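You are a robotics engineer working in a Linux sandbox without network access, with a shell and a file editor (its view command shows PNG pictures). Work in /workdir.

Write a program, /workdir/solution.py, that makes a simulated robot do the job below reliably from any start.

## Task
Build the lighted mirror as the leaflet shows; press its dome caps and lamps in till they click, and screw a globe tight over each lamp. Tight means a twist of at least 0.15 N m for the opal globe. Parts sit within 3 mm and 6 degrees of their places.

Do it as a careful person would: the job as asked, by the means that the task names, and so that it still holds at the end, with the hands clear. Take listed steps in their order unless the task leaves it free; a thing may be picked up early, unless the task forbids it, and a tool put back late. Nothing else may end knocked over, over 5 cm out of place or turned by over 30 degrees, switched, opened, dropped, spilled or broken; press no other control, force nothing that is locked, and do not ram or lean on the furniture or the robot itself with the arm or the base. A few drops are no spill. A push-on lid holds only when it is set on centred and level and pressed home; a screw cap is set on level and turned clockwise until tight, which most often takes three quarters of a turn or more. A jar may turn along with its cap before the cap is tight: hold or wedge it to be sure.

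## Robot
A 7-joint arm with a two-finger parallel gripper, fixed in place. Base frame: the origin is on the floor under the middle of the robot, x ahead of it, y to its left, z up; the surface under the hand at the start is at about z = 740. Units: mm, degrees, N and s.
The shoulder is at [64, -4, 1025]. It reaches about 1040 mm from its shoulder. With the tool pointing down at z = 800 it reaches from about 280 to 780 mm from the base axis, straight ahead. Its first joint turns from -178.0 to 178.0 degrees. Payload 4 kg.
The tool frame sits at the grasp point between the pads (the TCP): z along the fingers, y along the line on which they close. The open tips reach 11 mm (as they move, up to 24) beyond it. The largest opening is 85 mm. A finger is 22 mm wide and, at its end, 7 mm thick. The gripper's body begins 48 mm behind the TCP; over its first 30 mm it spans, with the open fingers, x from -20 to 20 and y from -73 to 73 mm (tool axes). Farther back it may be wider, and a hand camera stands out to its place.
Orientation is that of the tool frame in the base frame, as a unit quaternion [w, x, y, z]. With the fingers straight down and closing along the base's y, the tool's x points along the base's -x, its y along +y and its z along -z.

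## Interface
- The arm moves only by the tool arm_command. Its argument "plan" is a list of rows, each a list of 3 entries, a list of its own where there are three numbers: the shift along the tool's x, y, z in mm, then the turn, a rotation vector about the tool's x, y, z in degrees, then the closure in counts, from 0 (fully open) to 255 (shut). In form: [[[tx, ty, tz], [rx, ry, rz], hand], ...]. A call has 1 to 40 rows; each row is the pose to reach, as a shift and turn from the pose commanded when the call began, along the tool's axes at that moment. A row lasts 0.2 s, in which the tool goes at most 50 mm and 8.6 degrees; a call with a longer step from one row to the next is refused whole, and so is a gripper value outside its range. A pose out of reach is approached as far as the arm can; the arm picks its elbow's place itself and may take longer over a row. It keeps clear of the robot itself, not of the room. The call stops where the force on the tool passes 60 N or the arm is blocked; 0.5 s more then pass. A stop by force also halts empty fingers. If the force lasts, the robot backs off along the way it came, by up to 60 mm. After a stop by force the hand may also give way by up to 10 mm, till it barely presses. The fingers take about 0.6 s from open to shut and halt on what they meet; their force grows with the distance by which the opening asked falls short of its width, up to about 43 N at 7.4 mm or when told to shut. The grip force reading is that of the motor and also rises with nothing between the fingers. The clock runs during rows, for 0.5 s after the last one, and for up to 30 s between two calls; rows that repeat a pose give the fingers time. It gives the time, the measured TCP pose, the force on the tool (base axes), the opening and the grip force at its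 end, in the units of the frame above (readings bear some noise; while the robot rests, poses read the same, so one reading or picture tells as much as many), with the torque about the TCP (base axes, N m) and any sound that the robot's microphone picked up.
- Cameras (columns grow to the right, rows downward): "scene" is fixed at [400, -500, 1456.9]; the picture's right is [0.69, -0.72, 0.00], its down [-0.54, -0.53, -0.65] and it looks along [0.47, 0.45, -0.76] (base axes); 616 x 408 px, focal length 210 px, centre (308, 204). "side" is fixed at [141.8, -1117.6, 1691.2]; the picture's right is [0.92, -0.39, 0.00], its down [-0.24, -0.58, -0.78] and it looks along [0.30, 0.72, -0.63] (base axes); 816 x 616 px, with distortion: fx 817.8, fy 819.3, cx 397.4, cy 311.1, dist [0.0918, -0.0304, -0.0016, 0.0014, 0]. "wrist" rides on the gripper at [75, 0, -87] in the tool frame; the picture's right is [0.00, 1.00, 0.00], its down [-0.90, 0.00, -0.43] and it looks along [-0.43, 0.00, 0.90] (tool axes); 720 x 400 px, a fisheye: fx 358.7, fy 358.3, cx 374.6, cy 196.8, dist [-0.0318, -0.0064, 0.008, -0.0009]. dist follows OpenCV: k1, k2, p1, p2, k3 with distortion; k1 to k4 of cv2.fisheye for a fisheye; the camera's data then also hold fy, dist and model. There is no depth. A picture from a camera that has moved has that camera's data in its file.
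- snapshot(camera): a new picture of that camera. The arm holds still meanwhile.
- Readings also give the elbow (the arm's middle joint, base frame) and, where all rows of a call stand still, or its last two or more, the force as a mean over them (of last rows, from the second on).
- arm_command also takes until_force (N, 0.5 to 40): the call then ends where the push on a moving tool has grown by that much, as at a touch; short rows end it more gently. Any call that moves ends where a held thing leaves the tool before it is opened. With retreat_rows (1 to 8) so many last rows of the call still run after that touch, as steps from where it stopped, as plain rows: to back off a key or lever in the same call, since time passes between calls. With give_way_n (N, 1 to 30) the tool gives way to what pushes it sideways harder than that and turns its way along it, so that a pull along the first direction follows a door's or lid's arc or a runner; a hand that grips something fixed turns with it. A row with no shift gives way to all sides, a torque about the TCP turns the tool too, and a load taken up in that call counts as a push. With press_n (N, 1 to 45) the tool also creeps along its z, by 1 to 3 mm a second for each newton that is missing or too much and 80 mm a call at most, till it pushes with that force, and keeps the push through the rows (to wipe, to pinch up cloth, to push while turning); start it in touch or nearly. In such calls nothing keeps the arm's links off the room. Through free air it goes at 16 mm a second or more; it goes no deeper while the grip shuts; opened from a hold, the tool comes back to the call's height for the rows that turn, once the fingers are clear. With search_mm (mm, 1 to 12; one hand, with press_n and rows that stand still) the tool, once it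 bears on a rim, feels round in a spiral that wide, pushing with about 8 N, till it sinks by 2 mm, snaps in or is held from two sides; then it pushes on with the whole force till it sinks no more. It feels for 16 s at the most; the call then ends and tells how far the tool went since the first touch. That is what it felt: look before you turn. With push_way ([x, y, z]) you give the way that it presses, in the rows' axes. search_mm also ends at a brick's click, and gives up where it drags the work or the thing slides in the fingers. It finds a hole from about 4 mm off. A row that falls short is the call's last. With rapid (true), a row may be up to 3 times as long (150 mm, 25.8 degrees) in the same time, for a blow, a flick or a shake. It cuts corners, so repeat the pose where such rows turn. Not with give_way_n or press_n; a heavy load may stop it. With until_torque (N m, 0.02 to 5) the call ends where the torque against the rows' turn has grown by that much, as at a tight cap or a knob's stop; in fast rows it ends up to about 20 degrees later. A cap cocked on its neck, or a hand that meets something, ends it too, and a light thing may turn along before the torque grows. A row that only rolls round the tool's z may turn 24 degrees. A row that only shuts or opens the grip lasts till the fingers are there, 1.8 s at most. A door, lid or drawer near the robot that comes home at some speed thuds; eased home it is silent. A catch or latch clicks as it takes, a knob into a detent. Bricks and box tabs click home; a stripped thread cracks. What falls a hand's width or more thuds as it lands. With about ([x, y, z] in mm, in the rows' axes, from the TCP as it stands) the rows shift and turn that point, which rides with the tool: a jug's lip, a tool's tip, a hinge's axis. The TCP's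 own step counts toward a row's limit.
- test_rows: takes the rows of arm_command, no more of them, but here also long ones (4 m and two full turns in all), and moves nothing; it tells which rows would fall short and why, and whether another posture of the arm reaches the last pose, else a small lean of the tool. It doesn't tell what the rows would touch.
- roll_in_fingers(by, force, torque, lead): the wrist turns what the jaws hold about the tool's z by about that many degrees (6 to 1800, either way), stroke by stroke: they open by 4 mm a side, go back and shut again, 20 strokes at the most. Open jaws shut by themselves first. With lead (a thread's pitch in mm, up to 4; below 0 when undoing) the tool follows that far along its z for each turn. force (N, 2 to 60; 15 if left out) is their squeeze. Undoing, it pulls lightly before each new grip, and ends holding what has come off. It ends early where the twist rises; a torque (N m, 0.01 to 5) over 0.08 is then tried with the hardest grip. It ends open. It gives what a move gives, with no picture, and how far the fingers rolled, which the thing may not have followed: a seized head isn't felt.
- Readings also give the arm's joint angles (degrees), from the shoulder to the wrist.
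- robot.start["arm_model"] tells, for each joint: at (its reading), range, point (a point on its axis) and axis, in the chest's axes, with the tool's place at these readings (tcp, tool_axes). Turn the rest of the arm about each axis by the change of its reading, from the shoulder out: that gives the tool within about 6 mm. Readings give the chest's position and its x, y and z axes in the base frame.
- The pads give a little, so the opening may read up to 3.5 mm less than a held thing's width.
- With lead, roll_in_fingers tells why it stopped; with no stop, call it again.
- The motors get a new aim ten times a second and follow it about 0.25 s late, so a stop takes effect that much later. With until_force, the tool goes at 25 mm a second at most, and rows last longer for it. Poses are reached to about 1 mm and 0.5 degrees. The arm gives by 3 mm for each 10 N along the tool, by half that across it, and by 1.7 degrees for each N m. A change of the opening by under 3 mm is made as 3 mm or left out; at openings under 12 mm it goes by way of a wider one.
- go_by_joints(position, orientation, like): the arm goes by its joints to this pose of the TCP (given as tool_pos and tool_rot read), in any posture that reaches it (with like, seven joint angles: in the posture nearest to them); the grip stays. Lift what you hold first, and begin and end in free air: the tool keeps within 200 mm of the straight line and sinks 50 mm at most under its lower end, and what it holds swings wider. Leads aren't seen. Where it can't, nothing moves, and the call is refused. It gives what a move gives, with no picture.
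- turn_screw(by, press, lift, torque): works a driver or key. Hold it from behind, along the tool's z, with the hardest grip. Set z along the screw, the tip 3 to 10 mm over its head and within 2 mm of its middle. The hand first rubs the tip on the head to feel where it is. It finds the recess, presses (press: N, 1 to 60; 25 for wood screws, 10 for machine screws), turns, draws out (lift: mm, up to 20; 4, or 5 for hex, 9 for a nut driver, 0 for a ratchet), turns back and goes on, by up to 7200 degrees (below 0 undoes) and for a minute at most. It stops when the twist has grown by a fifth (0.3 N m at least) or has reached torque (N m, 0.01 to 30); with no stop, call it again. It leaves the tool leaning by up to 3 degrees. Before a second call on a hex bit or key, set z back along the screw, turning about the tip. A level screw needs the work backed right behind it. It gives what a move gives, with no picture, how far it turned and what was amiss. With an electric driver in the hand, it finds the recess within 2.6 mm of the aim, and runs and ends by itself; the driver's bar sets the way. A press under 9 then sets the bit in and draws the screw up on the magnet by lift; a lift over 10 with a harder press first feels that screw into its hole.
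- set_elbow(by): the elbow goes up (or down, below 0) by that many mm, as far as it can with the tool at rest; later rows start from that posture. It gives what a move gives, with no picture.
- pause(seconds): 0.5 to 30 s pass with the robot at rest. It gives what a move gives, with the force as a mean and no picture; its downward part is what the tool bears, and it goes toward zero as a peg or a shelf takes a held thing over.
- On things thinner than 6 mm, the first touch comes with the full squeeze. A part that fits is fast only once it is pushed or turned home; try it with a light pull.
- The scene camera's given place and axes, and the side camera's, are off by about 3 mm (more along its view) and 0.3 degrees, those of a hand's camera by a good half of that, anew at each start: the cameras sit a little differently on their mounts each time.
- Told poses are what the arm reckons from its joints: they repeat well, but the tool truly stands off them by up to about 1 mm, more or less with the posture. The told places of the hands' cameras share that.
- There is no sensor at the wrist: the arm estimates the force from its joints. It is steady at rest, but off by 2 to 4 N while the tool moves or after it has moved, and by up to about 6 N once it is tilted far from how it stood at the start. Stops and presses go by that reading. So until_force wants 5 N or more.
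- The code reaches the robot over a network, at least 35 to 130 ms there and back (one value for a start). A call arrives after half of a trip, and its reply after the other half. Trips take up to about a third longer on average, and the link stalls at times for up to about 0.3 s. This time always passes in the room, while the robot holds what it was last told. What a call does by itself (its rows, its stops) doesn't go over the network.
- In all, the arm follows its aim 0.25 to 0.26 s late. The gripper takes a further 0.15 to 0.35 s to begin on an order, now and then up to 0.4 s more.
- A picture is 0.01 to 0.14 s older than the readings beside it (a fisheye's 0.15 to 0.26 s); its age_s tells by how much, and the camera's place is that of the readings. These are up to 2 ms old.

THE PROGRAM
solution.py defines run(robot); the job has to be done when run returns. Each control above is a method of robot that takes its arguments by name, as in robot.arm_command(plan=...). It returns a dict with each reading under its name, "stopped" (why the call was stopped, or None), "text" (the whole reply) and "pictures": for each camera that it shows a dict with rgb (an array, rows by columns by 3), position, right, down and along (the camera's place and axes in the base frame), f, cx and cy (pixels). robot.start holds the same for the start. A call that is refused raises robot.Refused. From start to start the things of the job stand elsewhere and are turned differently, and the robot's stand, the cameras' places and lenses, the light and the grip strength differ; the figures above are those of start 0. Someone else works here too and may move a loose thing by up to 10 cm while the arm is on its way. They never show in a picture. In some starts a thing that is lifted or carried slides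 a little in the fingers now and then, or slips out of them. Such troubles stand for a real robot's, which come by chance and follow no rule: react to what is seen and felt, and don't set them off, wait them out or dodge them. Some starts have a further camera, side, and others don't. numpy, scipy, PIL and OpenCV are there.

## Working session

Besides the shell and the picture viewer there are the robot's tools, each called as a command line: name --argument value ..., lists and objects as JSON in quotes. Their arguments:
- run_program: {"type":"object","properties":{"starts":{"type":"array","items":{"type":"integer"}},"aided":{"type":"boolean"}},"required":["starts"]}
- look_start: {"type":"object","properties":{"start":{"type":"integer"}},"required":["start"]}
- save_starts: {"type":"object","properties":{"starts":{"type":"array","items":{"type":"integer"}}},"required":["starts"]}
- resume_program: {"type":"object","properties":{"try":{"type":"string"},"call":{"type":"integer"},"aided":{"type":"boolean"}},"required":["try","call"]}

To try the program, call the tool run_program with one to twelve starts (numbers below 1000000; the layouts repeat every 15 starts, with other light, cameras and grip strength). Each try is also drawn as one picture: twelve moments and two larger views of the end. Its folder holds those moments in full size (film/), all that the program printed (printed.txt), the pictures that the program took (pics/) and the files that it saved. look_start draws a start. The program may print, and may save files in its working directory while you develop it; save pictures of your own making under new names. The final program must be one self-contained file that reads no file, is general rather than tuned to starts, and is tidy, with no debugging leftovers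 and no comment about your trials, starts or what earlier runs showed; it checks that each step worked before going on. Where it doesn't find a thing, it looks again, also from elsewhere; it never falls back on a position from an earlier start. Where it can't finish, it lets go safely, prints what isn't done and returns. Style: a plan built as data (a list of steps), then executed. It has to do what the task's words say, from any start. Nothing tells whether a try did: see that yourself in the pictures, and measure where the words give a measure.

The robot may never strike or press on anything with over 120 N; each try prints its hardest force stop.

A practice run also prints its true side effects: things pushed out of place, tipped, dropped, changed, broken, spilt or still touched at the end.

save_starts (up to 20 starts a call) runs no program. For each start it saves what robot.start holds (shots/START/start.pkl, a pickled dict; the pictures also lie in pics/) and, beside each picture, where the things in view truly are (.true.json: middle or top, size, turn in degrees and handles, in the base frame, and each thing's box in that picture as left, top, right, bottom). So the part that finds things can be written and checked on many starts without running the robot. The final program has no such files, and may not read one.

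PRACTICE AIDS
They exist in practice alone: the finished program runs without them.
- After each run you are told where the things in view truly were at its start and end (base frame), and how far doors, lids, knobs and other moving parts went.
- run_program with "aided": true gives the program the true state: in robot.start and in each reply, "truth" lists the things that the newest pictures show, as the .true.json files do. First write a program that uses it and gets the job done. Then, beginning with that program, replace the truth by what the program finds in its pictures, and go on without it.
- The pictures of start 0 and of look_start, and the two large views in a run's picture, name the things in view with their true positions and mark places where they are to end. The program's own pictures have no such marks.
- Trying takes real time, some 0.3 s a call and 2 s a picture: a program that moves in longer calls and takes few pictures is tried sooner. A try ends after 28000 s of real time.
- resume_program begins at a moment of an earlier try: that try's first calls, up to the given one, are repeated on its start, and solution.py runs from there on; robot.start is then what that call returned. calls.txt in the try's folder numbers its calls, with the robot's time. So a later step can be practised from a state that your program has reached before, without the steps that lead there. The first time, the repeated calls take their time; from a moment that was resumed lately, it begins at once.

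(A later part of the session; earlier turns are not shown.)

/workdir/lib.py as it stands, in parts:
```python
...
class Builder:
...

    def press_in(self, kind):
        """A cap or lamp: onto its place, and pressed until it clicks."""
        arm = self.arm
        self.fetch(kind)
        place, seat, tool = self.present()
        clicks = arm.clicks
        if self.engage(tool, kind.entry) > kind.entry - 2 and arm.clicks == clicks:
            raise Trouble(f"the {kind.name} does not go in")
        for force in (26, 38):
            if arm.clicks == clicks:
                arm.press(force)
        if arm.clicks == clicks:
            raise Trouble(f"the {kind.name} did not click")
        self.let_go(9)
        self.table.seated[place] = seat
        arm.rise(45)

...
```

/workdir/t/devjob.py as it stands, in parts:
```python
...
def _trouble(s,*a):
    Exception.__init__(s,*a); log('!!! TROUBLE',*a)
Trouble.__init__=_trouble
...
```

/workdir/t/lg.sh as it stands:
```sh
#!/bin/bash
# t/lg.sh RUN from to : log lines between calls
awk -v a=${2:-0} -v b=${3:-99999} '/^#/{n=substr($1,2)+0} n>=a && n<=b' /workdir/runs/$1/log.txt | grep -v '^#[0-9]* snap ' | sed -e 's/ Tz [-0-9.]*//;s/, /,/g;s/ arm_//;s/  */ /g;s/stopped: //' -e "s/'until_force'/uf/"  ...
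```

run_program --starts '[0,1,2,3,4,5,6,7,9,12,14]' --aided true

```text
start 0: the program ran to its end; ended at 1705 s after 860 calls; force stops 0; side effects: none; picture: runs/015_start0/film.png
truly, at the start (base frame, mm): mirror frame middle [619.0, -105.0, 757.0], turned -90.0 degrees; mirror pane middle [595.0, -370.0, 767.0], turned -90.0 degrees; dome cap middle [686.0, -543.0, 747.0], turned -87.0 degrees; dome cap middle [765.0, -417.0, 747.0], turned 152.0 degrees; dome cap middle [421.0, -501.0, 747.0], turned -66.0 degrees; dome cap middle [820.0, -344.0, 747.0], turned -104.0 degrees; capsule lamp middle [766.0, 193.0, 747.0], turned 166.0 degrees; capsule lamp middle [622.0, 338.0, 747.0], turned 171.0 degrees; capsule lamp middle [692.0, 329.0, 747.0], turned -45.0 degrees; capsule lamp middle [451.0, -26.0, 747.0], turned 151.0 degrees; capsule lamp middle [757.0, 244.0, 747.0], turned -69.0 degrees; capsule lamp middle [497.0, 313.0, 755.0], turned -33.0 degrees; opal globe middle [612.0, 272.0, 771.0], turned -90.0 degrees; opal globe middle [613.0, 198.0, 771.0], turned -90.0 degrees; opal globe middle [437.0, 80.0, 763.0], turned 170.0 degrees; opal globe middle [583.0, 119.0, 771.0], turned -146.0 degrees
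truly, at the end (base frame, mm): mirror frame middle [617.0, -105.0, 757.0], turned -91.0 degrees; mirror pane middle [616.0, -105.0, 773.0], turned -91.0 degrees; dome cap middle [538.0, -43.0, 773.0], turned -30.0 degrees; dome cap middle [698.0, -47.0, 773.0], turned -119.0 degrees; dome cap middle [695.0, -167.0, 773.0], turned 66.0 degrees; dome cap middle [535.0, -163.0, 773.0], turned -167.0 degrees; capsule lamp middle [696.0, -221.0, 782.0], turned -89.0 degrees; capsule lamp middle [619.0, 9.0, 782.0], turned 88.0 degrees; capsule lamp middle [614.0, -219.0, 782.0], turned 86.0 degrees; capsule lamp middle [701.0, 7.0, 782.0], turned -93.0 degrees; capsule lamp middle [532.0, -217.0, 782.0], turned 89.0 degrees; capsule lamp middle [537.0, 11.0, 782.0], turned 87.0 degrees; opal globe middle [532.0, -217.0, 789.0], turned 138.0 degrees; opal globe middle [614.0, -219.0, 789.0], turned 119.0 degrees; opal globe middle [701.0, 7.0, 789.0], turned 70.0 degrees; opal globe middle [696.0, -221.0, 789.0], turned 172.0 degrees
Trouble: it found no way there; nothing moved.
Trouble: the capsule lamp is not where it was.
The mirror is built.

start 1: the program ran to its end; ended at 991 s after 553 calls; force stops 0; side effects: none; picture: runs/015_start1/film.png
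truly, at the start (base frame, mm): mirror frame middle [596.0, -106.0, 757.0], turned -90.0 degrees; mirror pane middle [595.0, -370.0, 767.0], turned -90.0 degrees; dome cap middle [586.0, -556.0, 747.0], turned -80.0 degrees; dome cap middle [473.0, -544.0, 747.0], turned -86.0 degrees; dome cap middle [387.0, -255.0, 747.0], turned 41.0 degrees; dome cap middle [802.0, -364.0, 747.0], turned -17.0 degrees; capsule lamp middle [680.0, 217.0, 755.0], turned -54.0 degrees; capsule lamp middle [736.0, 104.0, 747.0], turned -93.0 degrees; capsule lamp middle [492.0, 322.0, 747.0], turned -151.0 degrees; capsule lamp middle [471.0, 192.0, 747.0], turned 127.0 degrees; capsule lamp middle [622.0, 333.0, 747.0], turned -24.0 degrees; capsule lamp middle [476.0, 285.0, 751.0], turned -180.0 degrees; opal globe middle [605.0, 264.0, 771.0], turned -90.0 degrees; opal globe middle [605.0, 190.0, 771.0], turned -90.0 degrees; opal globe middle [693.0, 92.0, 771.0], turned 177.0 degrees; opal globe middle [697.0, 303.0, 771.0], turned -157.0 degrees
truly, at the end (base frame, mm): mirror frame middle [596.0, -106.0, 757.0], turned -90.0 degrees; mirror pane middle [596.0, -107.0, 773.0], turned -90.0 degrees; dome cap middle [675.0, -166.0, 773.0], turned -31.0 degrees; dome cap middle [649.0, -129.0, 773.0], turned 24.0 degrees; dome cap middle [676.0, -46.0, 773.0], turned 172.0 degrees; dome cap middle [516.0, -46.0, 773.0], turned 104.0 degrees; capsule lamp middle [680.0, 217.0, 755.0], turned -54.0 degrees; capsule lamp middle [309.0, -462.0, 747.0], turned 90.0 degrees; capsule lamp middle [492.0, 322.0, 747.0], turned -151.0 degrees; capsule lamp middle [471.0, 192.0, 747.0], turned 127.0 degrees; capsule lamp middle [622.0, 333.0, 747.0], turned -24.0 degrees; capsule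 lamp middle [476.0, 285.0, 751.0], turned -180.0 degrees; opal globe middle [605.0, 264.0, 771.0], turned -90.0 degrees; opal globe middle [355.0, 336.0, 763.0], turned 135.0 degrees; opal globe middle [357.0, -344.0, 763.0], turned -138.0 degrees; opal globe middle [697.0, 303.0, 771.0], turned -157.0 degrees
Trouble: the arm stopped in row 17: the held thing left the tool; the commanded pose is now the measured one.
Trouble: the dome cap is not where it was.
Trouble: the arm stopped in row 5: the held thing left the tool; the commanded pose is now the measured one.
Trouble: no dome cap in sight.
Trouble: the dome cap is not where it was.
Trouble: could not get a good hold of a dome cap.
Trouble: no dome cap in sight.
Trouble: no dome cap in sight.
Trouble: the dome cap is not where it was.
Not done: press in dome cap 4; press in lamp 1; press in lamp 2; press in lamp 3; press in lamp 4; press in lamp 5; press in lamp 6; screw on globe 1; screw on globe 2; screw on globe 3; screw on globe 4; screw on globe 5; screw on globe 6.

start 2: the program ran to its end; ended at 1814 s after 1001 calls; force stops 0; side effects: none; picture: runs/015_start2/film.png
truly, at the start (base frame, mm): mirror frame middle [600.0, -5.0, 757.0], turned -90.0 degrees; mirror pane middle [595.0, -270.0, 767.0], turned -90.0 degrees; dome cap middle [619.0, -394.0, 755.0], turned 91.0 degrees; dome cap middle [419.0, -257.0, 747.0], turned 88.0 degrees; dome cap middle [601.0, -480.0, 747.0], turned -155.0 degrees; dome cap middle [409.0, -197.0, 747.0], turned -45.0 degrees; capsule lamp middle [429.0, 212.0, 747.0], turned 36.0 degrees; capsule lamp middle [519.0, 165.0, 751.0], turned -72.0 degrees; capsule lamp middle [472.0, 305.0, 747.0], turned 105.0 degrees; capsule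 lamp middle [628.0, 452.0, 747.0], turned 149.0 degrees; capsule lamp middle [440.0, 261.0, 747.0], turned -161.0 degrees; capsule lamp middle [672.0, 327.0, 755.0], turned -121.0 degrees; opal globe middle [605.0, 364.0, 771.0], turned -90.0 degrees; opal globe middle [605.0, 290.0, 771.0], turned -90.0 degrees; opal globe middle [532.0, 472.0, 763.0], turned 95.0 degrees; opal globe middle [356.0, 277.0, 763.0], turned 146.0 degrees
truly, at the end (base frame, mm): mirror frame middle [600.0, -5.0, 757.0], turned -90.0 degrees; mirror pane middle [601.0, -6.0, 773.0], turned -90.0 degrees; dome cap middle [680.0, -65.0, 773.0], turned 91.0 degrees; dome cap middle [680.0, 55.0, 773.0], turned 88.0 degrees; dome cap middle [601.0, -480.0, 747.0], turned -155.0 degrees; dome cap middle [520.0, 55.0, 773.0], turned 46.0 degrees; capsule lamp middle [429.0, 212.0, 747.0], turned 36.0 degrees; capsule lamp middle [519.0, 165.0, 751.0], turned -73.0 degrees; capsule lamp middle [472.0, 305.0, 747.0], turned 105.0 degrees; capsule lamp middle [628.0, 452.0, 747.0], turned 149.0 degrees; capsule lamp middle [440.0, 261.0, 747.0], turned -161.0 degrees; capsule lamp middle [673.0, 326.0, 755.0], turned -34.0 degrees; opal globe middle [605.0, 364.0, 771.0], turned -90.0 degrees; opal globe middle [605.0, 290.0, 771.0], turned -90.0 degrees; opal globe middle [532.0, 472.0, 763.0], turned 95.0 degrees; opal globe middle [356.0, 277.0, 763.0], turned 146.0 degrees
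Trouble: could not get a good hold of a dome cap.
Trouble: could not get a good hold of a dome cap.
Trouble: could not get a good hold of a dome cap.
Trouble: could not get a good hold of a dome cap.
Trouble: could not get a good hold of a dome cap.
Trouble: a pose is out of reach.
Not done: press in dome cap 4; press in lamp 1; press in lamp 2; press in lamp 3; press in lamp 4; press in lamp 5; press in lamp 6; screw on globe 1; screw on globe 2; screw on globe 3; screw on globe 4; screw on globe 5; screw on globe 6.

start 3: the program ran to its end; ended at 1134 s after 709 calls; force stops 0; side effects: none; picture: runs/015_start3/film.png
truly, at the start (base frame, mm): mirror frame middle [649.0, -152.0, 757.0], turned -85.0 degrees; mirror pane middle [662.0, -421.0, 767.0], turned -92.0 degrees; dome cap middle [747.0, -525.0, 755.0], turned -27.0 degrees; dome cap middle [453.0, -560.0, 747.0], turned 123.0 degrees; dome cap middle [428.0, -295.0, 747.0], turned 71.0 degrees; dome cap middle [548.0, -607.0, 747.0], turned 96.0 degrees; capsule lamp middle [729.0, 188.0, 755.0], turned -88.0 degrees; capsule lamp middle [474.0, 220.0, 747.0], turned -115.0 degrees; capsule lamp middle [548.0, 291.0, 747.0], turned -61.0 degrees; capsule lamp middle [500.0, 110.0, 747.0], turned -141.0 degrees; capsule lamp middle [547.0, 175.0, 755.0], turned -79.0 degrees; capsule lamp middle [510.0, 220.0, 747.0], turned 106.0 degrees; opal globe middle [655.0, 214.0, 771.0], turned -90.0 degrees; opal globe middle [655.0, 140.0, 771.0], turned -90.0 degrees; opal globe middle [387.0, 82.0, 763.0], turned 45.0 degrees; opal globe middle [375.0, -10.0, 763.0], turned -92.0 degrees
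truly, at the end (base frame, mm): mirror frame middle [649.0, -152.0, 757.0], turned -85.0 degrees; mirror pane middle [648.0, -151.0, 773.0], turned -85.0 degrees; dome cap middle [574.0, -218.0, 773.0], turned 144.0 degrees; dome cap middle [734.0, -205.0, 773.0], turned 173.0 degrees; dome cap middle [724.0, -86.0, 773.0], turned -164.0 degrees; dome cap middle [565.0, -98.0, 773.0], turned -168.0 degrees; capsule lamp middle [658.0, -266.0, 782.0], turned 94.0 degrees; capsule lamp middle [577.0, -272.0, 782.0], turned -85.0 degrees; capsule lamp middle [740.0, -259.0, 782.0], turned 93.0 degrees; capsule lamp middle [722.0, -32.0, 782.0], turned -86.0 degrees; capsule lamp middle [549.0, 175.0, 755.0], turned 4.0 degrees; capsule lamp middle [640.0, -38.0, 782.0], turned -85.0 degrees; opal globe middle [352.0, -381.0, 763.0], turned -90.0 degrees; opal globe middle [422.0, -293.0, 763.0], turned -121.0 degrees; opal globe middle [444.0, 272.0, 763.0], turned 32.0 degrees; opal globe middle [375.0, -10.0, 763.0], turned -92.0 degrees
Trouble: what the hand held has slipped out.
Trouble: could not get a good hold of a capsule lamp.
Trouble: no capsule lamp in sight.
Trouble: no capsule lamp in sight.
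Trouble: the capsule lamp is not where it was.
Trouble: the capsule lamp is not where it was.
Trouble: the capsule lamp is not where it was.
Not done: press in lamp 6; screw on globe 1; screw on globe 2; screw on globe 3; screw on globe 4; screw on globe 5; screw on globe 6.

start 4: the program crashed; ended at 1842 s after 992 calls; force stops 0; side effects: vm globe2 is still touched; picture: runs/015_start4/film.png
truly, at the start (base frame, mm): mirror frame middle [622.0, -196.0, 757.0], turned -91.0 degrees; mirror pane middle [595.0, -470.0, 767.0], turned -90.0 degrees; dome cap middle [410.0, -496.0, 747.0], turned 13.0 degrees; dome cap middle [823.0, -551.0, 747.0], turned -97.0 degrees; dome cap middle [452.0, -337.0, 747.0], turned -54.0 degrees; dome cap middle [706.0, -651.0, 747.0], turned 74.0 degrees; capsule lamp middle [542.0, 4.0, 755.0], turned 1.0 degrees; capsule lamp middle [735.0, 65.0, 747.0], turned 176.0 degrees; capsule lamp middle [777.0, 27.0, 747.0], turned 163.0 degrees; capsule lamp middle [464.0, 6.0, 747.0], turned -139.0 degrees; capsule lamp middle [613.0, -8.0, 755.0], turned -5.0 degrees; capsule lamp middle [734.0, 111.0, 747.0], turned 151.0 degrees; opal globe middle [605.0, 164.0, 771.0], turned -90.0 degrees; opal globe middle [605.0, 90.0, 771.0], turned -90.0 degrees; opal globe middle [796.0, 199.0, 763.0], turned 132.0 degrees; opal globe middle [368.0, 209.0, 763.0], turned 131.0 degrees
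truly, at the end (base frame, mm): mirror frame middle [622.0, -196.0, 757.0], turned -91.0 degrees; mirror pane middle [622.0, -196.0, 773.0], turned -91.0 degrees; dome cap middle [544.0, -134.0, 773.0], turned 103.0 degrees; dome cap middle [701.0, -258.0, 773.0], turned 125.0 degrees; dome cap middle [704.0, -138.0, 773.0], turned -71.0 degrees; dome cap middle [541.0, -254.0, 773.0], turned 160.0 degrees; capsule lamp middle [543.0, -80.0, 782.0], turned -91.0 degrees; capsule lamp middle [701.0, -312.0, 782.0], turned 88.0 degrees; capsule lamp middle [537.0, -308.0, 782.0], turned 89.0 degrees; capsule lamp middle [619.0, -310.0, 782.0], turned 87.0 degrees; capsule lamp middle [625.0, -82.0, 782.0], turned 88.0 degrees; capsule lamp middle [707.0, -84.0, 782.0], turned -92.0 degrees; opal globe middle [537.0, -308.0, 789.0], turned 131.0 degrees; opal globe middle [625.0, -82.0, 789.0], turned -32.0 degrees; opal globe middle [701.0, -312.0, 795.0], turned -169.0 degrees; opal globe middle [619.0, -310.0, 789.0], turned -32.0 degrees
Trouble: the dome cap is not where it was.
Trouble: the dome cap did not click.
Trouble: could not get a good hold of a capsule lamp.
Traceback (most recent call last):
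  File "solution.py", line 1933, in run
    try: _run(robot)
         ~~~~^^^^^^^
  File "solution.py", line 1833, in run
    if not builder.carry_out(action, kind):
           ~~~~~~~~~~~~~~~~~^^^^^^^^^^^^^^
  File "solution.py", line 1885, in g
    r=f(*a,**k)
  File "solution.py", line 1811, in carry_out
    action(self, kind)
    ~~~~~~^^^^^^^^^^^^
  File "solution.py", line 1694, in screw_on
    angle = self.twist(axis, arm.joints[6] + 140)
  File "solution.py", line 1885, in g
    r=f(*a,**k)
  File "solution.py", line 1715, in twist
    if not arm.follow(poses, rest=1, until_torque=0.3) and "torque" not in arm.stopped:
           ~~~~~~~~~~^^^^^^^^^^^^^^^^^^^^^^^^^^^^^^^^^
  File "solution.py", line 1133, in follow
    poses = list(poses) + [poses[-1]] * rest
                           ~~~~~^^^^
IndexError: list index out of range

start 5: the program ran to its end; ended at 1438 s after 731 calls; force stops 0; side effects: none; picture: runs/015_start5/film.png
truly, at the start (base frame, mm): mirror frame middle [433.0, -444.0, 757.0], turned -134.0 degrees; mirror pane middle [230.0, -612.0, 767.0], turned -135.0 degrees; dome cap middle [120.0, -495.0, 747.0], turned 119.0 degrees; dome cap middle [346.0, -757.0, 747.0], turned 107.0 degrees; dome cap middle [67.0, -675.0, 747.0], turned 2.0 degrees; dome cap middle [-19.0, -594.0, 747.0], turned 109.0 degrees; capsule lamp middle [490.0, -179.0, 751.0], turned 109.0 degrees; capsule lamp middle [780.0, -312.0, 747.0], turned 153.0 degrees; capsule lamp middle [655.0, -330.0, 755.0], turned -20.0 degrees; capsule lamp middle [523.0, -138.0, 747.0], turned 64.0 degrees; capsule lamp middle [484.0, -274.0, 747.0], turned -136.0 degrees; capsule lamp middle [594.0, -53.0, 747.0], turned 92.0 degrees; opal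 globe middle [685.0, -170.0, 771.0], turned -135.0 degrees; opal globe middle [633.0, -223.0, 771.0], turned -135.0 degrees; opal globe middle [596.0, -299.0, 771.0], turned -64.0 degrees; opal globe middle [866.0, -118.0, 761.0], turned -73.0 degrees
truly, at the end (base frame, mm): mirror frame middle [431.0, -442.0, 757.0], turned -133.0 degrees; mirror pane middle [432.0, -442.0, 773.0], turned -133.0 degrees; dome cap middle [332.0, -431.0, 773.0], turned 166.0 degrees; dome cap middle [414.0, -343.0, 773.0], turned 168.0 degrees; dome cap middle [449.0, -540.0, 773.0], turned -87.0 degrees; dome cap middle [531.0, -453.0, 773.0], turned -129.0 degrees; capsule lamp middle [353.0, -525.0, 782.0], turned 46.0 degrees; capsule lamp middle [509.0, -359.0, 782.0], turned 49.0 degrees; capsule lamp middle [569.0, -415.0, 782.0], turned -134.0 degrees; capsule lamp middle [294.0, -469.0, 782.0], turned 47.0 degrees; capsule lamp middle [449.0, -303.0, 782.0], turned 45.0 degrees; capsule lamp middle [413.0, -581.0, 782.0], turned -133.0 degrees; opal globe middle [353.0, -525.0, 789.0], turned 44.0 degrees; opal globe middle [413.0, -581.0, 789.0], turned -68.0 degrees; opal globe middle [569.0, -415.0, 789.0], turned 48.0 degrees; opal globe middle [449.0, -303.0, 789.0], turned -96.0 degrees
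Trouble: it found no way there; nothing moved.
The mirror is built.

start 6: the program ran to its end; ended at 1580 s after 817 calls; force stops 0; side effects: none; picture: runs/015_start6/film.png
truly, at the start (base frame, mm): mirror frame middle [595.0, -60.0, 757.0], turned -92.0 degrees; mirror pane middle [595.0, -320.0, 767.0], turned -90.0 degrees; dome cap middle [438.0, -353.0, 747.0], turned 148.0 degrees; dome cap middle [612.0, -423.0, 755.0], turned -104.0 degrees; dome cap middle [547.0, -490.0, 747.0], turned 116.0 degrees; dome cap middle [711.0, -494.0, 747.0], turned 74.0 degrees; capsule lamp middle [442.0, 284.0, 747.0], turned -5.0 degrees; capsule lamp middle [538.0, 115.0, 751.0], turned -90.0 degrees; capsule lamp middle [537.0, 389.0, 747.0], turned 7.0 degrees; capsule lamp middle [463.0, 155.0, 747.0], turned -50.0 degrees; capsule lamp middle [692.0, 373.0, 747.0], turned -133.0 degrees; capsule lamp middle [501.0, 302.0, 755.0], turned 5.0 degrees; opal globe middle [605.0, 314.0, 771.0], turned -90.0 degrees; opal globe middle [605.0, 240.0, 771.0], turned -90.0 degrees; opal globe middle [375.0, 79.0, 763.0], turned 59.0 degrees; opal globe middle [595.0, 432.0, 763.0], turned 101.0 degrees
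truly, at the end (base frame, mm): mirror frame middle [593.0, -59.0, 757.0], turned -92.0 degrees; mirror pane middle [593.0, -60.0, 773.0], turned -92.0 degrees; dome cap middle [671.0, -122.0, 773.0], turned 131.0 degrees; dome cap middle [511.0, -116.0, 773.0], turned -16.0 degrees; dome cap middle [676.0, -2.0, 773.0], turned 24.0 degrees; dome cap middle [516.0, 4.0, 773.0], turned 176.0 degrees; capsule lamp middle [680.0, 52.0, 782.0], turned -91.0 degrees; capsule lamp middle [589.0, -173.0, 782.0], turned 88.0 degrees; capsule lamp middle [671.0, -176.0, 783.0], turned 88.0 degrees; capsule lamp middle [598.0, 55.0, 782.0], turned -92.0 degrees; capsule lamp middle [507.0, -170.0, 782.0], turned 90.0 degrees; capsule lamp middle [516.0, 58.0, 782.0], turned 88.0 degrees; opal globe middle [680.0, 52.0, 789.0], turned -14.0 degrees; opal globe middle [736.0, -139.0, 762.0], turned 170.0 degrees; opal globe middle [507.0, -170.0, 789.0], turned -69.0 degrees; opal globe middle [598.0, 55.0, 789.0], turned -124.0 degrees
Trouble: the arm fell short of a pose.
The mirror is built.

start 7: the program ran to its end; ended at 1644 s after 833 calls; force stops 0; side effects: none; picture: runs/015_start7/film.png
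truly, at the start (base frame, mm): mirror frame middle [569.0, -104.0, 757.0], turned -90.0 degrees; mirror pane middle [609.0, -372.0, 767.0], turned -89.0 degrees; dome cap middle [467.0, -372.0, 747.0], turned 13.0 degrees; dome cap middle [612.0, -475.0, 755.0], turned 128.0 degrees; dome cap middle [443.0, -564.0, 747.0], turned -26.0 degrees; dome cap middle [738.0, -450.0, 747.0], turned 159.0 degrees; capsule lamp middle [691.0, 220.0, 755.0], turned 180.0 degrees; capsule lamp middle [443.0, 183.0, 747.0], turned -129.0 degrees; capsule lamp middle [755.0, 233.0, 747.0], turned -97.0 degrees; capsule lamp middle [501.0, 341.0, 747.0], turned 46.0 degrees; capsule lamp middle [756.0, 164.0, 747.0], turned 151.0 degrees; capsule lamp middle [653.0, 209.0, 755.0], turned 22.0 degrees; opal globe middle [605.0, 264.0, 771.0], turned -90.0 degrees; opal globe middle [605.0, 190.0, 771.0], turned -90.0 degrees; opal globe middle [347.0, 156.0, 763.0], turned 77.0 degrees; opal globe middle [699.0, 296.0, 771.0], turned -173.0 degrees
truly, at the end (base frame, mm): mirror frame middle [570.0, -104.0, 757.0], turned -90.0 degrees; mirror pane middle [570.0, -104.0, 773.0], turned -90.0 degrees; dome cap middle [489.0, -164.0, 773.0], turned 10.0 degrees; dome cap middle [490.0, -44.0, 773.0], turned -129.0 degrees; dome cap middle [649.0, -164.0, 773.0], turned 63.0 degrees; dome cap middle [650.0, -44.0, 773.0], turned -113.0 degrees; capsule lamp middle [652.0, 10.0, 782.0], turned 88.0 degrees; capsule lamp middle [651.0, -218.0, 782.0], turned -89.0 degrees; capsule lamp middle [570.0, 10.0, 782.0], turned 90.0 degrees; capsule lamp middle [488.0, 10.0, 782.0], turned -89.0 degrees; capsule lamp middle [569.0, -218.0, 782.0], turned 91.0 degrees; capsule lamp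 middle [487.0, -218.0, 782.0], turned 89.0 degrees; opal globe middle [651.0, -218.0, 789.0], turned -116.0 degrees; opal globe middle [570.0, 10.0, 789.0], turned 4.0 degrees; opal globe middle [487.0, -218.0, 789.0], turned 170.0 degrees; opal globe middle [488.0, 10.0, 789.0], turned -129.0 degrees
Trouble: the hand has slid off the place.
The mirror is built.

start 9: the program ran to its end; ended at 2097 s after 1159 calls; force stops 0; side effects: none; picture: runs/015_start9/film.png
truly, at the start (base frame, mm): mirror frame middle [600.0, 45.0, 757.0], turned -90.0 degrees; mirror pane middle [607.0, -250.0, 767.0], turned -90.0 degrees; dome cap middle [423.0, -92.0, 747.0], turned 117.0 degrees; dome cap middle [470.0, -420.0, 747.0], turned -106.0 degrees; dome cap middle [412.0, -356.0, 747.0], turned 97.0 degrees; dome cap middle [391.0, -137.0, 747.0], turned 170.0 degrees; capsule lamp middle [588.0, 291.0, 755.0], turned 104.0 degrees; capsule lamp middle [547.0, 366.0, 755.0], turned -89.0 degrees; capsule lamp middle [507.0, 230.0, 755.0], turned 73.0 degrees; capsule lamp middle [455.0, 71.0, 747.0], turned -100.0 degrees; capsule lamp middle [461.0, 393.0, 747.0], turned 95.0 degrees; capsule lamp middle [777.0, 374.0, 747.0], turned -85.0 degrees; opal globe middle [605.0, 414.0, 771.0], turned -90.0 degrees; opal globe middle [605.0, 340.0, 771.0], turned -90.0 degrees; opal globe middle [332.0, 408.0, 763.0], turned 55.0 degrees; opal globe middle [719.0, 513.0, 763.0], turned 111.0 degrees
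truly, at the end (base frame, mm): mirror frame middle [598.0, 45.0, 757.0], turned -91.0 degrees; mirror pane middle [598.0, 46.0, 773.0], turned -91.0 degrees; dome cap middle [517.0, -13.0, 773.0], turned -155.0 degrees; dome cap middle [677.0, -16.0, 773.0], turned -16.0 degrees; dome cap middle [519.0, 106.0, 773.0], turned -174.0 degrees; dome cap middle [679.0, 104.0, 773.0], turned -56.0 degrees; capsule lamp middle [600.0, 159.0, 782.0], turned -91.0 degrees; capsule lamp middle [596.0, -69.0, 782.0], turned 89.0 degrees; capsule lamp middle [518.0, 161.0, 782.0], turned 90.0 degrees; capsule lamp middle [678.0, -70.0, 782.0], turned 89.0 degrees; capsule lamp middle [682.0, 158.0, 782.0], turned 90.0 degrees; capsule lamp middle [514.0, -67.0, 782.0], turned 90.0 degrees; opal globe middle [682.0, 158.0, 789.0], turned -11.0 degrees; opal globe middle [678.0, -70.0, 789.0], turned 24.0 degrees; opal globe middle [514.0, -67.0, 789.0], turned 148.0 degrees; opal globe middle [518.0, 161.0, 789.0], turned 171.0 degrees
Trouble: could not get a good hold of a dome cap.
Trouble: could not get a good hold of a capsule lamp.
The mirror is built.

start 12: the program ran to its end; ended at 2045 s after 1179 calls; force stops 0; side effects: none; picture: runs/015_start12/film.png
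truly, at the start (base frame, mm): mirror frame middle [600.0, 45.0, 757.0], turned -90.0 degrees; mirror pane middle [595.0, -220.0, 767.0], turned -90.0 degrees; dome cap middle [421.0, -209.0, 747.0], turned 144.0 degrees; dome cap middle [644.0, -419.0, 747.0], turned 21.0 degrees; dome cap middle [503.0, -448.0, 747.0], turned 33.0 degrees; dome cap middle [674.0, -381.0, 747.0], turned 42.0 degrees; capsule lamp middle [498.0, 299.0, 755.0], turned 61.0 degrees; capsule lamp middle [690.0, 430.0, 755.0], turned -63.0 degrees; capsule lamp middle [739.0, 328.0, 747.0], turned 69.0 degrees; capsule lamp middle [447.0, 305.0, 747.0], turned 92.0 degrees; capsule lamp middle [456.0, 410.0, 747.0], turned -134.0 degrees; capsule lamp middle [453.0, 122.0, 747.0], turned 126.0 degrees; opal globe middle [605.0, 414.0, 771.0], turned -90.0 degrees; opal globe middle [605.0, 340.0, 771.0], turned -90.0 degrees; opal globe middle [600.0, 240.0, 771.0], turned 52.0 degrees; opal globe middle [362.0, 190.0, 763.0], turned -163.0 degrees
truly, at the end (base frame, mm): mirror frame middle [599.0, 45.0, 757.0], turned -90.0 degrees; mirror pane middle [600.0, 44.0, 773.0], turned -90.0 degrees; dome cap middle [679.0, 104.0, 773.0], turned -96.0 degrees; dome cap middle [519.0, 106.0, 773.0], turned 157.0 degrees; dome cap middle [518.0, -14.0, 773.0], turned -138.0 degrees; dome cap middle [678.0, -16.0, 773.0], turned -168.0 degrees; capsule lamp middle [496.0, 300.0, 755.0], turned 151.0 degrees; capsule lamp middle [598.0, -69.0, 782.0], turned 88.0 degrees; capsule lamp middle [516.0, -68.0, 782.0], turned -91.0 degrees; capsule lamp middle [682.0, 158.0, 782.0], turned 89.0 degrees; capsule lamp middle [680.0, -70.0, 782.0], turned 88.0 degrees; capsule lamp middle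 [600.0, 159.0, 782.0], turned -89.0 degrees; opal globe middle [400.0, 408.0, 763.0], turned -105.0 degrees; opal globe middle [401.0, -231.0, 763.0], turned 1.0 degrees; opal globe middle [401.0, -71.0, 763.0], turned 53.0 degrees; opal globe middle [362.0, 190.0, 763.0], turned -163.0 degrees
Trouble: the arm stopped in row 10: the held thing left the tool; the commanded pose is now the measured one.
Trouble: the dome cap did not click.
Trouble: the hand has slid off the place.
Trouble: the arm stopped in row 11: the held thing left the tool; the commanded pose is now the measured one.
Trouble: the capsule lamp is not where it was.
Trouble: no room for the fingers round the capsule lamp.
Trouble: the capsule lamp did not click.
Trouble: no capsule lamp in sight.
Trouble: no free place on the table.
Trouble: no capsule lamp in sight.
Trouble: a pose is out of reach.
Trouble: no capsule lamp in sight.
Trouble: could not get a good hold of a capsule lamp.
Trouble: no capsule lamp in sight.
Not done: press in lamp 6; screw on globe 1; screw on globe 2; screw on globe 3; screw on globe 4; screw on globe 5; screw on globe 6.

start 14: the program ran to its end; ended at 1675 s after 1070 calls; force stops 0; side effects: none; picture: runs/015_start14/film.png
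truly, at the start (base frame, mm): mirror frame middle [597.0, -103.0, 757.0], turned -93.0 degrees; mirror pane middle [595.0, -370.0, 767.0], turned -90.0 degrees; dome cap middle [403.0, -548.0, 747.0], turned -164.0 degrees; dome cap middle [307.0, -416.0, 747.0], turned -89.0 degrees; dome cap middle [533.0, -507.0, 755.0], turned 15.0 degrees; dome cap middle [851.0, -434.0, 747.0], turned -13.0 degrees; capsule lamp middle [492.0, 323.0, 747.0], turned 100.0 degrees; capsule lamp middle [609.0, 367.0, 747.0], turned 47.0 degrees; capsule lamp middle [611.0, 318.0, 747.0], turned -163.0 degrees; capsule lamp middle [454.0, 335.0, 747.0], turned -166.0 degrees; capsule lamp middle [553.0, 345.0, 747.0], turned 119.0 degrees; capsule lamp middle [662.0, 244.0, 755.0], turned 33.0 degrees; opal globe middle [605.0, 264.0, 771.0], turned -90.0 degrees; opal globe middle [605.0, 190.0, 771.0], turned -90.0 degrees; opal globe middle [838.0, 99.0, 761.0], turned 27.0 degrees; opal globe middle [849.0, 165.0, 763.0], turned -30.0 degrees
truly, at the end (base frame, mm): mirror frame middle [597.0, -103.0, 757.0], turned -93.0 degrees; mirror pane middle [597.0, -103.0, 773.0], turned -93.0 degrees; dome cap middle [673.0, -167.0, 773.0], turned -17.0 degrees; dome cap middle [680.0, -47.0, 773.0], turned -92.0 degrees; dome cap middle [520.0, -39.0, 773.0], turned 102.0 degrees; dome cap middle [514.0, -159.0, 773.0], turned -30.0 degrees; capsule lamp middle [490.0, 325.0, 747.0], turned -73.0 degrees; capsule lamp middle [673.0, -221.0, 782.0], turned 88.0 degrees; capsule lamp middle [509.0, -213.0, 782.0], turned 87.0 degrees; capsule lamp middle [603.0, 11.0, 782.0], turned -91.0 degrees; capsule lamp middle [684.0, 7.0, 782.0], turned 88.0 degrees; capsule lamp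 middle [591.0, -217.0, 782.0], turned 87.0 degrees; opal globe middle [605.0, 264.0, 771.0], turned -90.0 degrees; opal globe middle [301.0, -409.0, 763.0], turned 121.0 degrees; opal globe middle [838.0, 99.0, 761.0], turned 27.0 degrees; opal globe middle [849.0, 165.0, 763.0], turned -30.0 degrees
Trouble: the hand has slid off the place.
Trouble: the capsule lamp is not where it was.
Trouble: could not get a good hold of a capsule lamp.
Trouble: the capsule lamp is not where it was.
Trouble: could not get a good hold of a capsule lamp.
Trouble: the capsule lamp is not where it was.
Trouble: could not get a good hold of a capsule lamp.
Trouble: no capsule lamp in sight.
Trouble: no capsule lamp in sight.
Not done: press in lamp 6; screw on globe 1; screw on globe 2; screw on globe 3; screw on globe 4; screw on globe 5; screw on globe 6.
```

```bash
cd /workdir
for s in 1 2 3 4 6 12 14; do echo "--- $s"; grep -n '!!!\|=== STEP' runs/015_start$s/log.txt | awk -F: '{printf "%s|", substr($0,1,90)} END{print ""}' | sed 's/=== STEP //g;s/press_in //g;s/screw_on //g;s/capsule //g;s/dome //g;s/opal //g;s/!!! TROUBLE/!/g;s/[0-9]*://g' ; done
```

```text
--- 1
lay_pane None call 0|cap call 39|! the arm stopped in row  the held thing left the tool; the commanded pose|cap call 106|! the cap is not where it was|! the arm stopped in row  the held thing left the tool; the commanded pose|cap call 205|cap call 247|! no cap in sight|! the cap is not where it was|!!! #367 test would fall short row 13, 14, 15, 16, 17 (row  joint 6, 7 at its end |! could not get a good hold of a cap|! no cap in sight|! no cap in sight|! the cap is not where it was|
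--- 2
lay_pane None call 0|cap call 40|cap call 62|cap call 84|cap call 106|! could not get a good hold of a cap|! could not get a good hold of a cap|!!! #519 test would fall short row 12, 13, 14, 15 (row  joint 6, 7 at its end (1 i|! could not get a good hold of a cap|!!! #754 test would fall short row 12, 13 (row  joint 7 at its end (1 is at the sh|! could not get a good hold of a cap|!!! #767 test would fall short row 12, 13 (row  joint 6, 7 at its end (1 is at the|!!! #874 test would fall short row 13 (row  joint 7 at its end (1 is at the shoul|! could not get a good hold of a cap|!!! #989 test would fall short row 13, 14, 15, 16, 17, 18 (row  joint 6, 7 at its|!!! #994 test would fall short row 12, 13, 14, 15 (row  joint 6, 7 at its end (1 |! a pose is out of reach|
--- 3
lay_pane None call 0|cap call 39|cap call 61|cap call 83|cap call 105|lamp call 147|! what the hand held has slipped out|lamp call 230|lamp call 272|!!! #307 test would fall short row 12, 13, 14 (row  joint 7 at its end (1 is at th|lamp call 319|lamp call 361|lamp call 404|! could not get a good hold of a lamp|! no lamp in sight|! no lamp in sight|! the lamp is not where it was|! the lamp is not where it was|! the lamp is not where it was|
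--- 4
lay_pane None call 0|cap call 39|cap call 61|! the cap is not where it was|cap call 121|cap call 167|! the cap did not click|lamp call 269|lamp call 311|lamp call 353|!!! #368 test would fall short row 13, 14 (row  joint 7 at its end (1 is at the sh|lamp call 400|lamp call 442|lamp call 484|! could not get a good hold of a lamp|globe call 697|globe call 749|globe call 801|globe call 848|globe call 906|globe call 953|
--- 6
lay_pane None call 0|cap call 40|cap call 62|cap call 84|cap call 110|lamp call 132|lamp call 154|! the arm fell short of a pose|lamp call 227|!!! #242 test would fall short row 14, 15, 16, 17 (row  joint 6, 7 at its end (1 i|!!! #267 test would fall short row 13, 14, 15 (row  joint 7 at its end (1 is at th|lamp call 279|lamp call 321|!!! #356 test would fall short row 13, 14, 15, 16 (row  joint 7 at its end (1 is a|lamp call 368|!!! #403 test would fall short row 14, 15, 16 (row  joint 6, 7 at its end (1 is at|globe call 415|globe call 515|globe call 563|globe call 624|!!! #639 test would fall short row 13, 14, 15, 16, 17, 18 (row  joint 7 at its end|globe call 682|globe call 744|
--- 12
lay_pane None call 0|cap call 39|cap call 61|! the arm stopped in row  the held thing left the tool; the commanded pose|!!! #121 test would fall short row 12, 13, 14, 15 (row  joint 7 at its end (1 is a|cap call 133|cap call 155|! the cap did not click|! the hand has slid off the place|! the arm stopped in row  the held thing left the tool; the commanded pos|lamp call 333|lamp call 376|lamp call 438|! the lamp is not where it was|lamp call 518|!!! #553 test would fall short row 13, 14, 15 (row  joint 7 at its end (1 is at th|lamp call 566|! no room for the fingers round the lamp|!!! #636 test would fall short row 14, 15, 16 (row  joint 6, 7 at its end (1 is at|!!!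 #661 test would fall short row 13, 14 (row  joint 6, 7 at its end (1 is at the|! the lamp did not click|!!! #675 test would fall short row 13, 14 (row  joint 7 at its end (1 is at the sh|! no lamp in sight|lamp call 808|! no free place on the table|! no lamp in sight|!!! #940 test would fall short row 13, 14, 15, 16, 17, 18, 19, 20 (row  joint 6, |!!! #945 test would fall short row 13, 14 (row  joint 7 at its end (1 is at the s|! a pose is out of reach|! no lamp in sight|! could not get a good hold of a lamp|! no lamp in sight|
--- 14
lay_pane None call 0|cap call 39|cap call 61|cap call 82|cap call 104|lamp call 150|!!! #185 test would fall short row 13, 14, 15, 16, 17 (row  joint 7 at its end (1 |lamp call 197|!!! #232 test would fall short row 14, 15, 16, 17, 18 (row  joint 6, 7 at its end |! the hand has slid off the place|!!! #244 test would fall short row 13, 14, 15, 16, 17 (row  joint 7 at its end (1 |!!! #296 test would fall short row 14, 15, 16, 17, 18 (row  joint 7 at its end (1 |lamp call 308|lamp call 331|!!! #346 test would fall short row 13, 14, 15, 16, 17, 18 (row  joint 7 at its end|!!! #371 test would fall short row 13, 14 (row  joint 7 at its end (1 is at the sh|lamp call 383|! the lamp is not where it was|! could not get a good hold of a lamp|lamp call 630|! the lamp is not where it was|! could not get a good hold of a lamp|! the lamp is not where it was|! could not get a good hold of a lamp|! no lamp in sight|! no lamp in sight|
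```

```bash
cd /workdir && grep -n 'slid\|slip\|left the tool\|thud' runs/015_start*/log.txt | cut -c1-230 | sed 's/runs.015_//' | head -30
```

```text
start1/log.txt:67:#55 arm_ 20  t 105.5 r212 [658.4, -80.4, 813.0] F [0.8, -1.2, 1.0] Tz 0.02 w 0.0 j [-8, 52, -1, 68, 1, 60, -32] stopped in row 17: the held thing left the tool; the commanded pose is now the measured one
start1/log.txt:68:!!! TROUBLE the arm stopped in row 17: the held thing left the tool; the commanded pose is now the measured one
start1/log.txt:161:#154 arm_ 5  t 266.0 r532 [586.1, -558.4, 813.4] F [0.1, -0.2, 0.0] Tz 0.0 w 0.0 j [-45, 73, -15, 25, 27, 74, 126] stopped in row 5: the held thing left the tool; the commanded pose is now the measured 
start1/log.txt:162:!!! TROUBLE the arm stopped in row 5: the held thing left the tool; the commanded pose is now the measured one
start12/log.txt:97:#77 arm_ 19  t 147.1 r277 [597.3, -209.0, 828.5] F [-0.7, 0.7, 0.3] Tz -0.02 w 0.0 j [-28, 47, -7, 78, 1, 53, 58] stopped in row 10: the held thing left the tool; the commanded pose is now the measured 
start12/log.txt:98:!!! TROUBLE the arm stopped in row 10: the held thing left the tool; the commanded pose is now the measured one
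start12/log.txt:271:!!! TROUBLE the hand has slid off the place
start12/log.txt:317:#282 arm_ 25  t 567.2 r1272 [451.0, -181.9, 811.5] F [0.2, 0.7, 0.9] Tz -0.08 w 0.0 j [-24, 35, 2, 108, -1, 37, 38] stopped in row 11: the held thing left the tool; the commanded pose is now the measur
start12/log.txt:318:!!! TROUBLE the arm stopped in row 11: the held thing left the tool; the commanded pose is now the measured one
start14/log.txt:311:!!! TROUBLE the hand has slid off the place
start3/log.txt:207:!!! TROUBLE what the hand held has slipped out
start7/log.txt:195:!!! TROUBLE the hand has slid off the place
```

```bash
cd /workdir && W=190 t/lg.sh 015_start1 39 56; echo; W=190 t/lg.sh 015_start1 138 156; echo;  W=190 t/lg.sh 015_start12 61 78
```

```text
= frame fit 0.98 [-0.15 0.1 0.49] [-0.14 0.09 -0.02] dTRUE [ -0.3 -0.3 -16.5] tilt 0 yaw -90.0
= pane fit 0.83 [ 0.86 -0.2 0. ] [-0. -0. -0.] dTRUE [ 0.5 0.5 -11. ] tilt 0 yaw -90.0
=== STEP press_in dome cap call 39
#41 11 t 85.4 r174 [523.2,-455.9,820.9] F [1.1,0.5,0.0] w 85.1 j [-41,48,4,77,-1,40,-8]
#44 7 t 87.6 r178 [380.4,-565.1,820.2] F [1.4,0.1,-0.6] w 85.1 j [-63,49,-2,77,-1,40,10]
= inspected dome cap [-122. -438.2 7. ] tilt 0.0 like 0.95 dTRUE [ 0.2 -0.3 0. ] tilt 0 yaw -86.0
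= grasp 0.85 at [-119.1 -437.4 25. ] head -164 pitch 0 open 25 hold [ 3. -0. 17.98] alpha 0.0 skew 0.0 roll -15.0 True
#47 18 t 94.2 r193 [475.8,-543.1,804.6] F [-0.4,0.1,0.9] w 25.6 j [-45,66,27,42,-25,76,-102]
= refine dome cap [-121.9 -437.6 7. ] tilt 0.0 like 0.96 dTRUE [0.3 0.2 0. ] tilt 0 yaw -86.0 moved [0.1 0.5 0. ]
#49 3 t 95.5 r196 [476.0,-543.3,794.5] F [0.8,-0.9,1.0] w 25.6 j [-45,67,26,42,-25,75,-102]
#50 12 {uf: 7.0} t 98.5 r198 [476.3,-543.2,765.0] F [0.8,-0.3,0.6] w 25.6 j [-44,69,26,44,-26,72,-102]
= lowered 0.0 [ 0.1 -0.2]
#51 1 t 99.7 r200 [476.3,-543.2,765.0] F [0.7,-0.3,0.6] w 15.6 j [-44,69,26,44,-26,72,-102]
#52 5 t 101.3 r203 [476.6,-542.5,810.2] F [1.0,-0.8,-0.7] w 15.6 j [-45,66,27,42,-25,76,-103]
= truth-hold in tool axes [0.5 0.5 0.2] tilt 0 (mine 0.2) yaw -86.0 (mine -0.2)
= held hold [ 3.1 -0. 17.99] alpha 0.0 skew 0.0 roll -15.0
#55 20 t 105.5 r212 [658.4,-80.4,813.0] F [0.8,-1.2,1.0] w 0.0 j [-8,52,-1,68,1,60,-32] stopped in row 17: the held thing left the tool; the commanded pose is now the measured one
!!! TROUBLE the arm stopped in row 17: the held thing left the tool; the commanded pose is now the measured one
#56 1 t 106.9 r214 [658.5,-80.5,813.0] F [1.3,-0.2,0.4] w 8.0 j [-8,52,-1,68,1,60,-32]

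#140 10 t 230.2 r453 [656.7,-451.4,1008.0] F [1.8,-1.2,-3.1] w 85.1 j [-35,37,4,74,-5,29,4]
= frame fit 0.72 [ 0.43 -0.46 0.71] [ 0.09 0.23 -0.14] dTRUE [ 0.4 -0.5 -16.3] tilt 0 yaw -90.0
= table [ 596.4 -106.5 740. ] [('dome cap',2,3),('capsule lamp',6,6),('opal globe',6,6)] [] mount [ 77.15 1.74 -90.88] weak []
#143 8 t 250.6 r512 [572.0,-472.1,790.6] F [1.0,-0.6,-2.3] w 85.1 j [-39,52,3,100,-7,-17,1]
#146 7 t 253.1 r516 [496.0,-587.4,820.1] F [0.6,0.6,-0.6] w 85.1 j [-54,60,0,53,-2,53,9]
= inspected dome cap [ -9.1 -449.6 7. ] tilt 0.0 like 0.96 dTRUE [ 0.2 -0.1 0. ] tilt 0 yaw -80.0
= grasp 2.06 at [ -9.1 -452.2 28.8] head 90 pitch -14 open 33 hold [ 8.14 0. 20.35] alpha -15.0 skew 0.0 roll -90.0 True
#149 21 t 259.2 r524 [586.4,-558.7,808.7] F [0.4,-1.0,-0.7] w 34.0 j [-45,73,-16,25,27,73,126]
= refine dome cap [ -9.2 -449.7 7. ] tilt 0.0 like 0.93 dTRUE [ 0.2 -0.2 0. ] tilt 0 yaw -80.0 moved [-0.1 -0.1 0. ]
#151 3 t 260.6 r526 [586.1,-558.5,798.7] F [0.2,-1.1,-0.6] w 34.0 j [-45,74,-15,26,27,72,126]
#152 12 {uf: 7.0} t 263.6 r529 [586.0,-558.6,768.2] F [0.4,-0.1,0.7] w 34.0 j [-46,75,-15,28,27,69,125]
= lowered -0.6 [-0.2 0.2]
#153 1 t 264.7 r530 [586.0,-558.6,768.1] F [0.5,0.1,0.6] w 15.6 j [-46,75,-15,28,27,69,125]
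#154 5 t 266.0 r532 [586.1,-558.4,813.4] F [0.1,-0.2,0.0] w 0.0 j [-45,73,-15,25,27,74,126] stopped in row 5: the held thing left the tool; the commanded pose is now the measured one
!!! TROUBLE the arm stopped in row 5: the held thing left the tool; the commanded pose is now the measured one
#155 1 t 267.1 r533 [586.1,-558.6,813.0] F [0.1,0.1,-0.7] w 8.0 j [-45,73,-15,25,27,74,126]
#156 6 t 268.9 r534 [586.3,-557.9,862.7] F [-0.6,0.2,-0.5] w 8.0 j [-45,71,-15,19,26,80,128]

#61 5 t 117.3 r202 [678.8,104.8,835.0] F [-1.1,1.6,-0.1] w 24.9 j [11,54,4,60,-4,66,8]
=== STEP press_in dome cap call 61
#63 19 t 128.6 r238 [426.7,-498.1,828.8] F [-0.1,0.7,-0.3] w 85.1 j [-46,53,16,64,-14,65,17]
#66 7 t 131.0 r242 [540.2,-356.5,821.6] F [-0.8,1.3,1.0] w 85.1 j [-25,44,18,90,-18,34,4]
= inspected dome cap [ -98.1 -493.7 7. ] tilt 0.0 like 0.86 dTRUE [-0.5 -0.7 0. ] tilt 0 yaw 33.0
= grasp 1.18 at [-105.5 -491.7 26.2] head -15 pitch 7 open 25 hold [ 5.14 0. 20.05] alpha 7.5 skew 0.0 roll 15.0 True
#69 7 t 136.5 r257 [494.7,-446.3,806.1] F [0.5,1.3,1.2] w 25.5 j [-45,51,5,73,-11,50,40]
= refine dome cap [ -96.7 -492.8 7. ] tilt 0.0 like 0.94 dTRUE [0.9 0.2 0. ] tilt 0 yaw 33.0 moved [1.4 0.9 0. ]
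#71 3 t 138.2 r260 [496.2,-445.1,795.2] F [-0.9,1.2,0.2] w 25.5 j [-45,52,5,73,-11,49,40]
#72 12 {uf: 7.0} t 141.2 r266 [496.4,-445.5,765.4] F [-0.2,0.9,0.8] w 25.5 j [-45,55,5,74,-11,46,40]
= lowered -0.8 [-0.1 0.3]
#73 1 t 142.4 r268 [496.5,-445.5,765.6] F [-0.2,0.7,0.9] w 16.1 j [-45,55,5,74,-11,46,40]
#74 5 t 144.1 r271 [496.4,-445.7,810.8] F [0.5,2.0,1.2] w 16.1 j [-45,51,5,72,-10,51,39]
= truth-hold in tool axes [-1.2 -0.5 0.2] tilt 0 (mine 0.1) yaw 34.0 (mine 0.0)
= held hold [ 5.39 0. 19.27] alpha 7.5 skew 0.0 roll 15.0
#77 19 t 147.1 r277 [597.3,-209.0,828.5] F [-0.7,0.7,0.3] w 0.0 j [-28,47,-7,78,1,53,58] stopped in row 10: the held thing left the tool; the commanded pose is now the measured one
!!! TROUBLE the arm stopped in row 10: the held thing left the tool; the commanded pose is now the measured one
#78 1 t 148.3 r278 [597.4,-209.4,828.2] F [-0.7,1.1,0.5] w 7.9 j [-28,47,-7,78,1,53,58]
```

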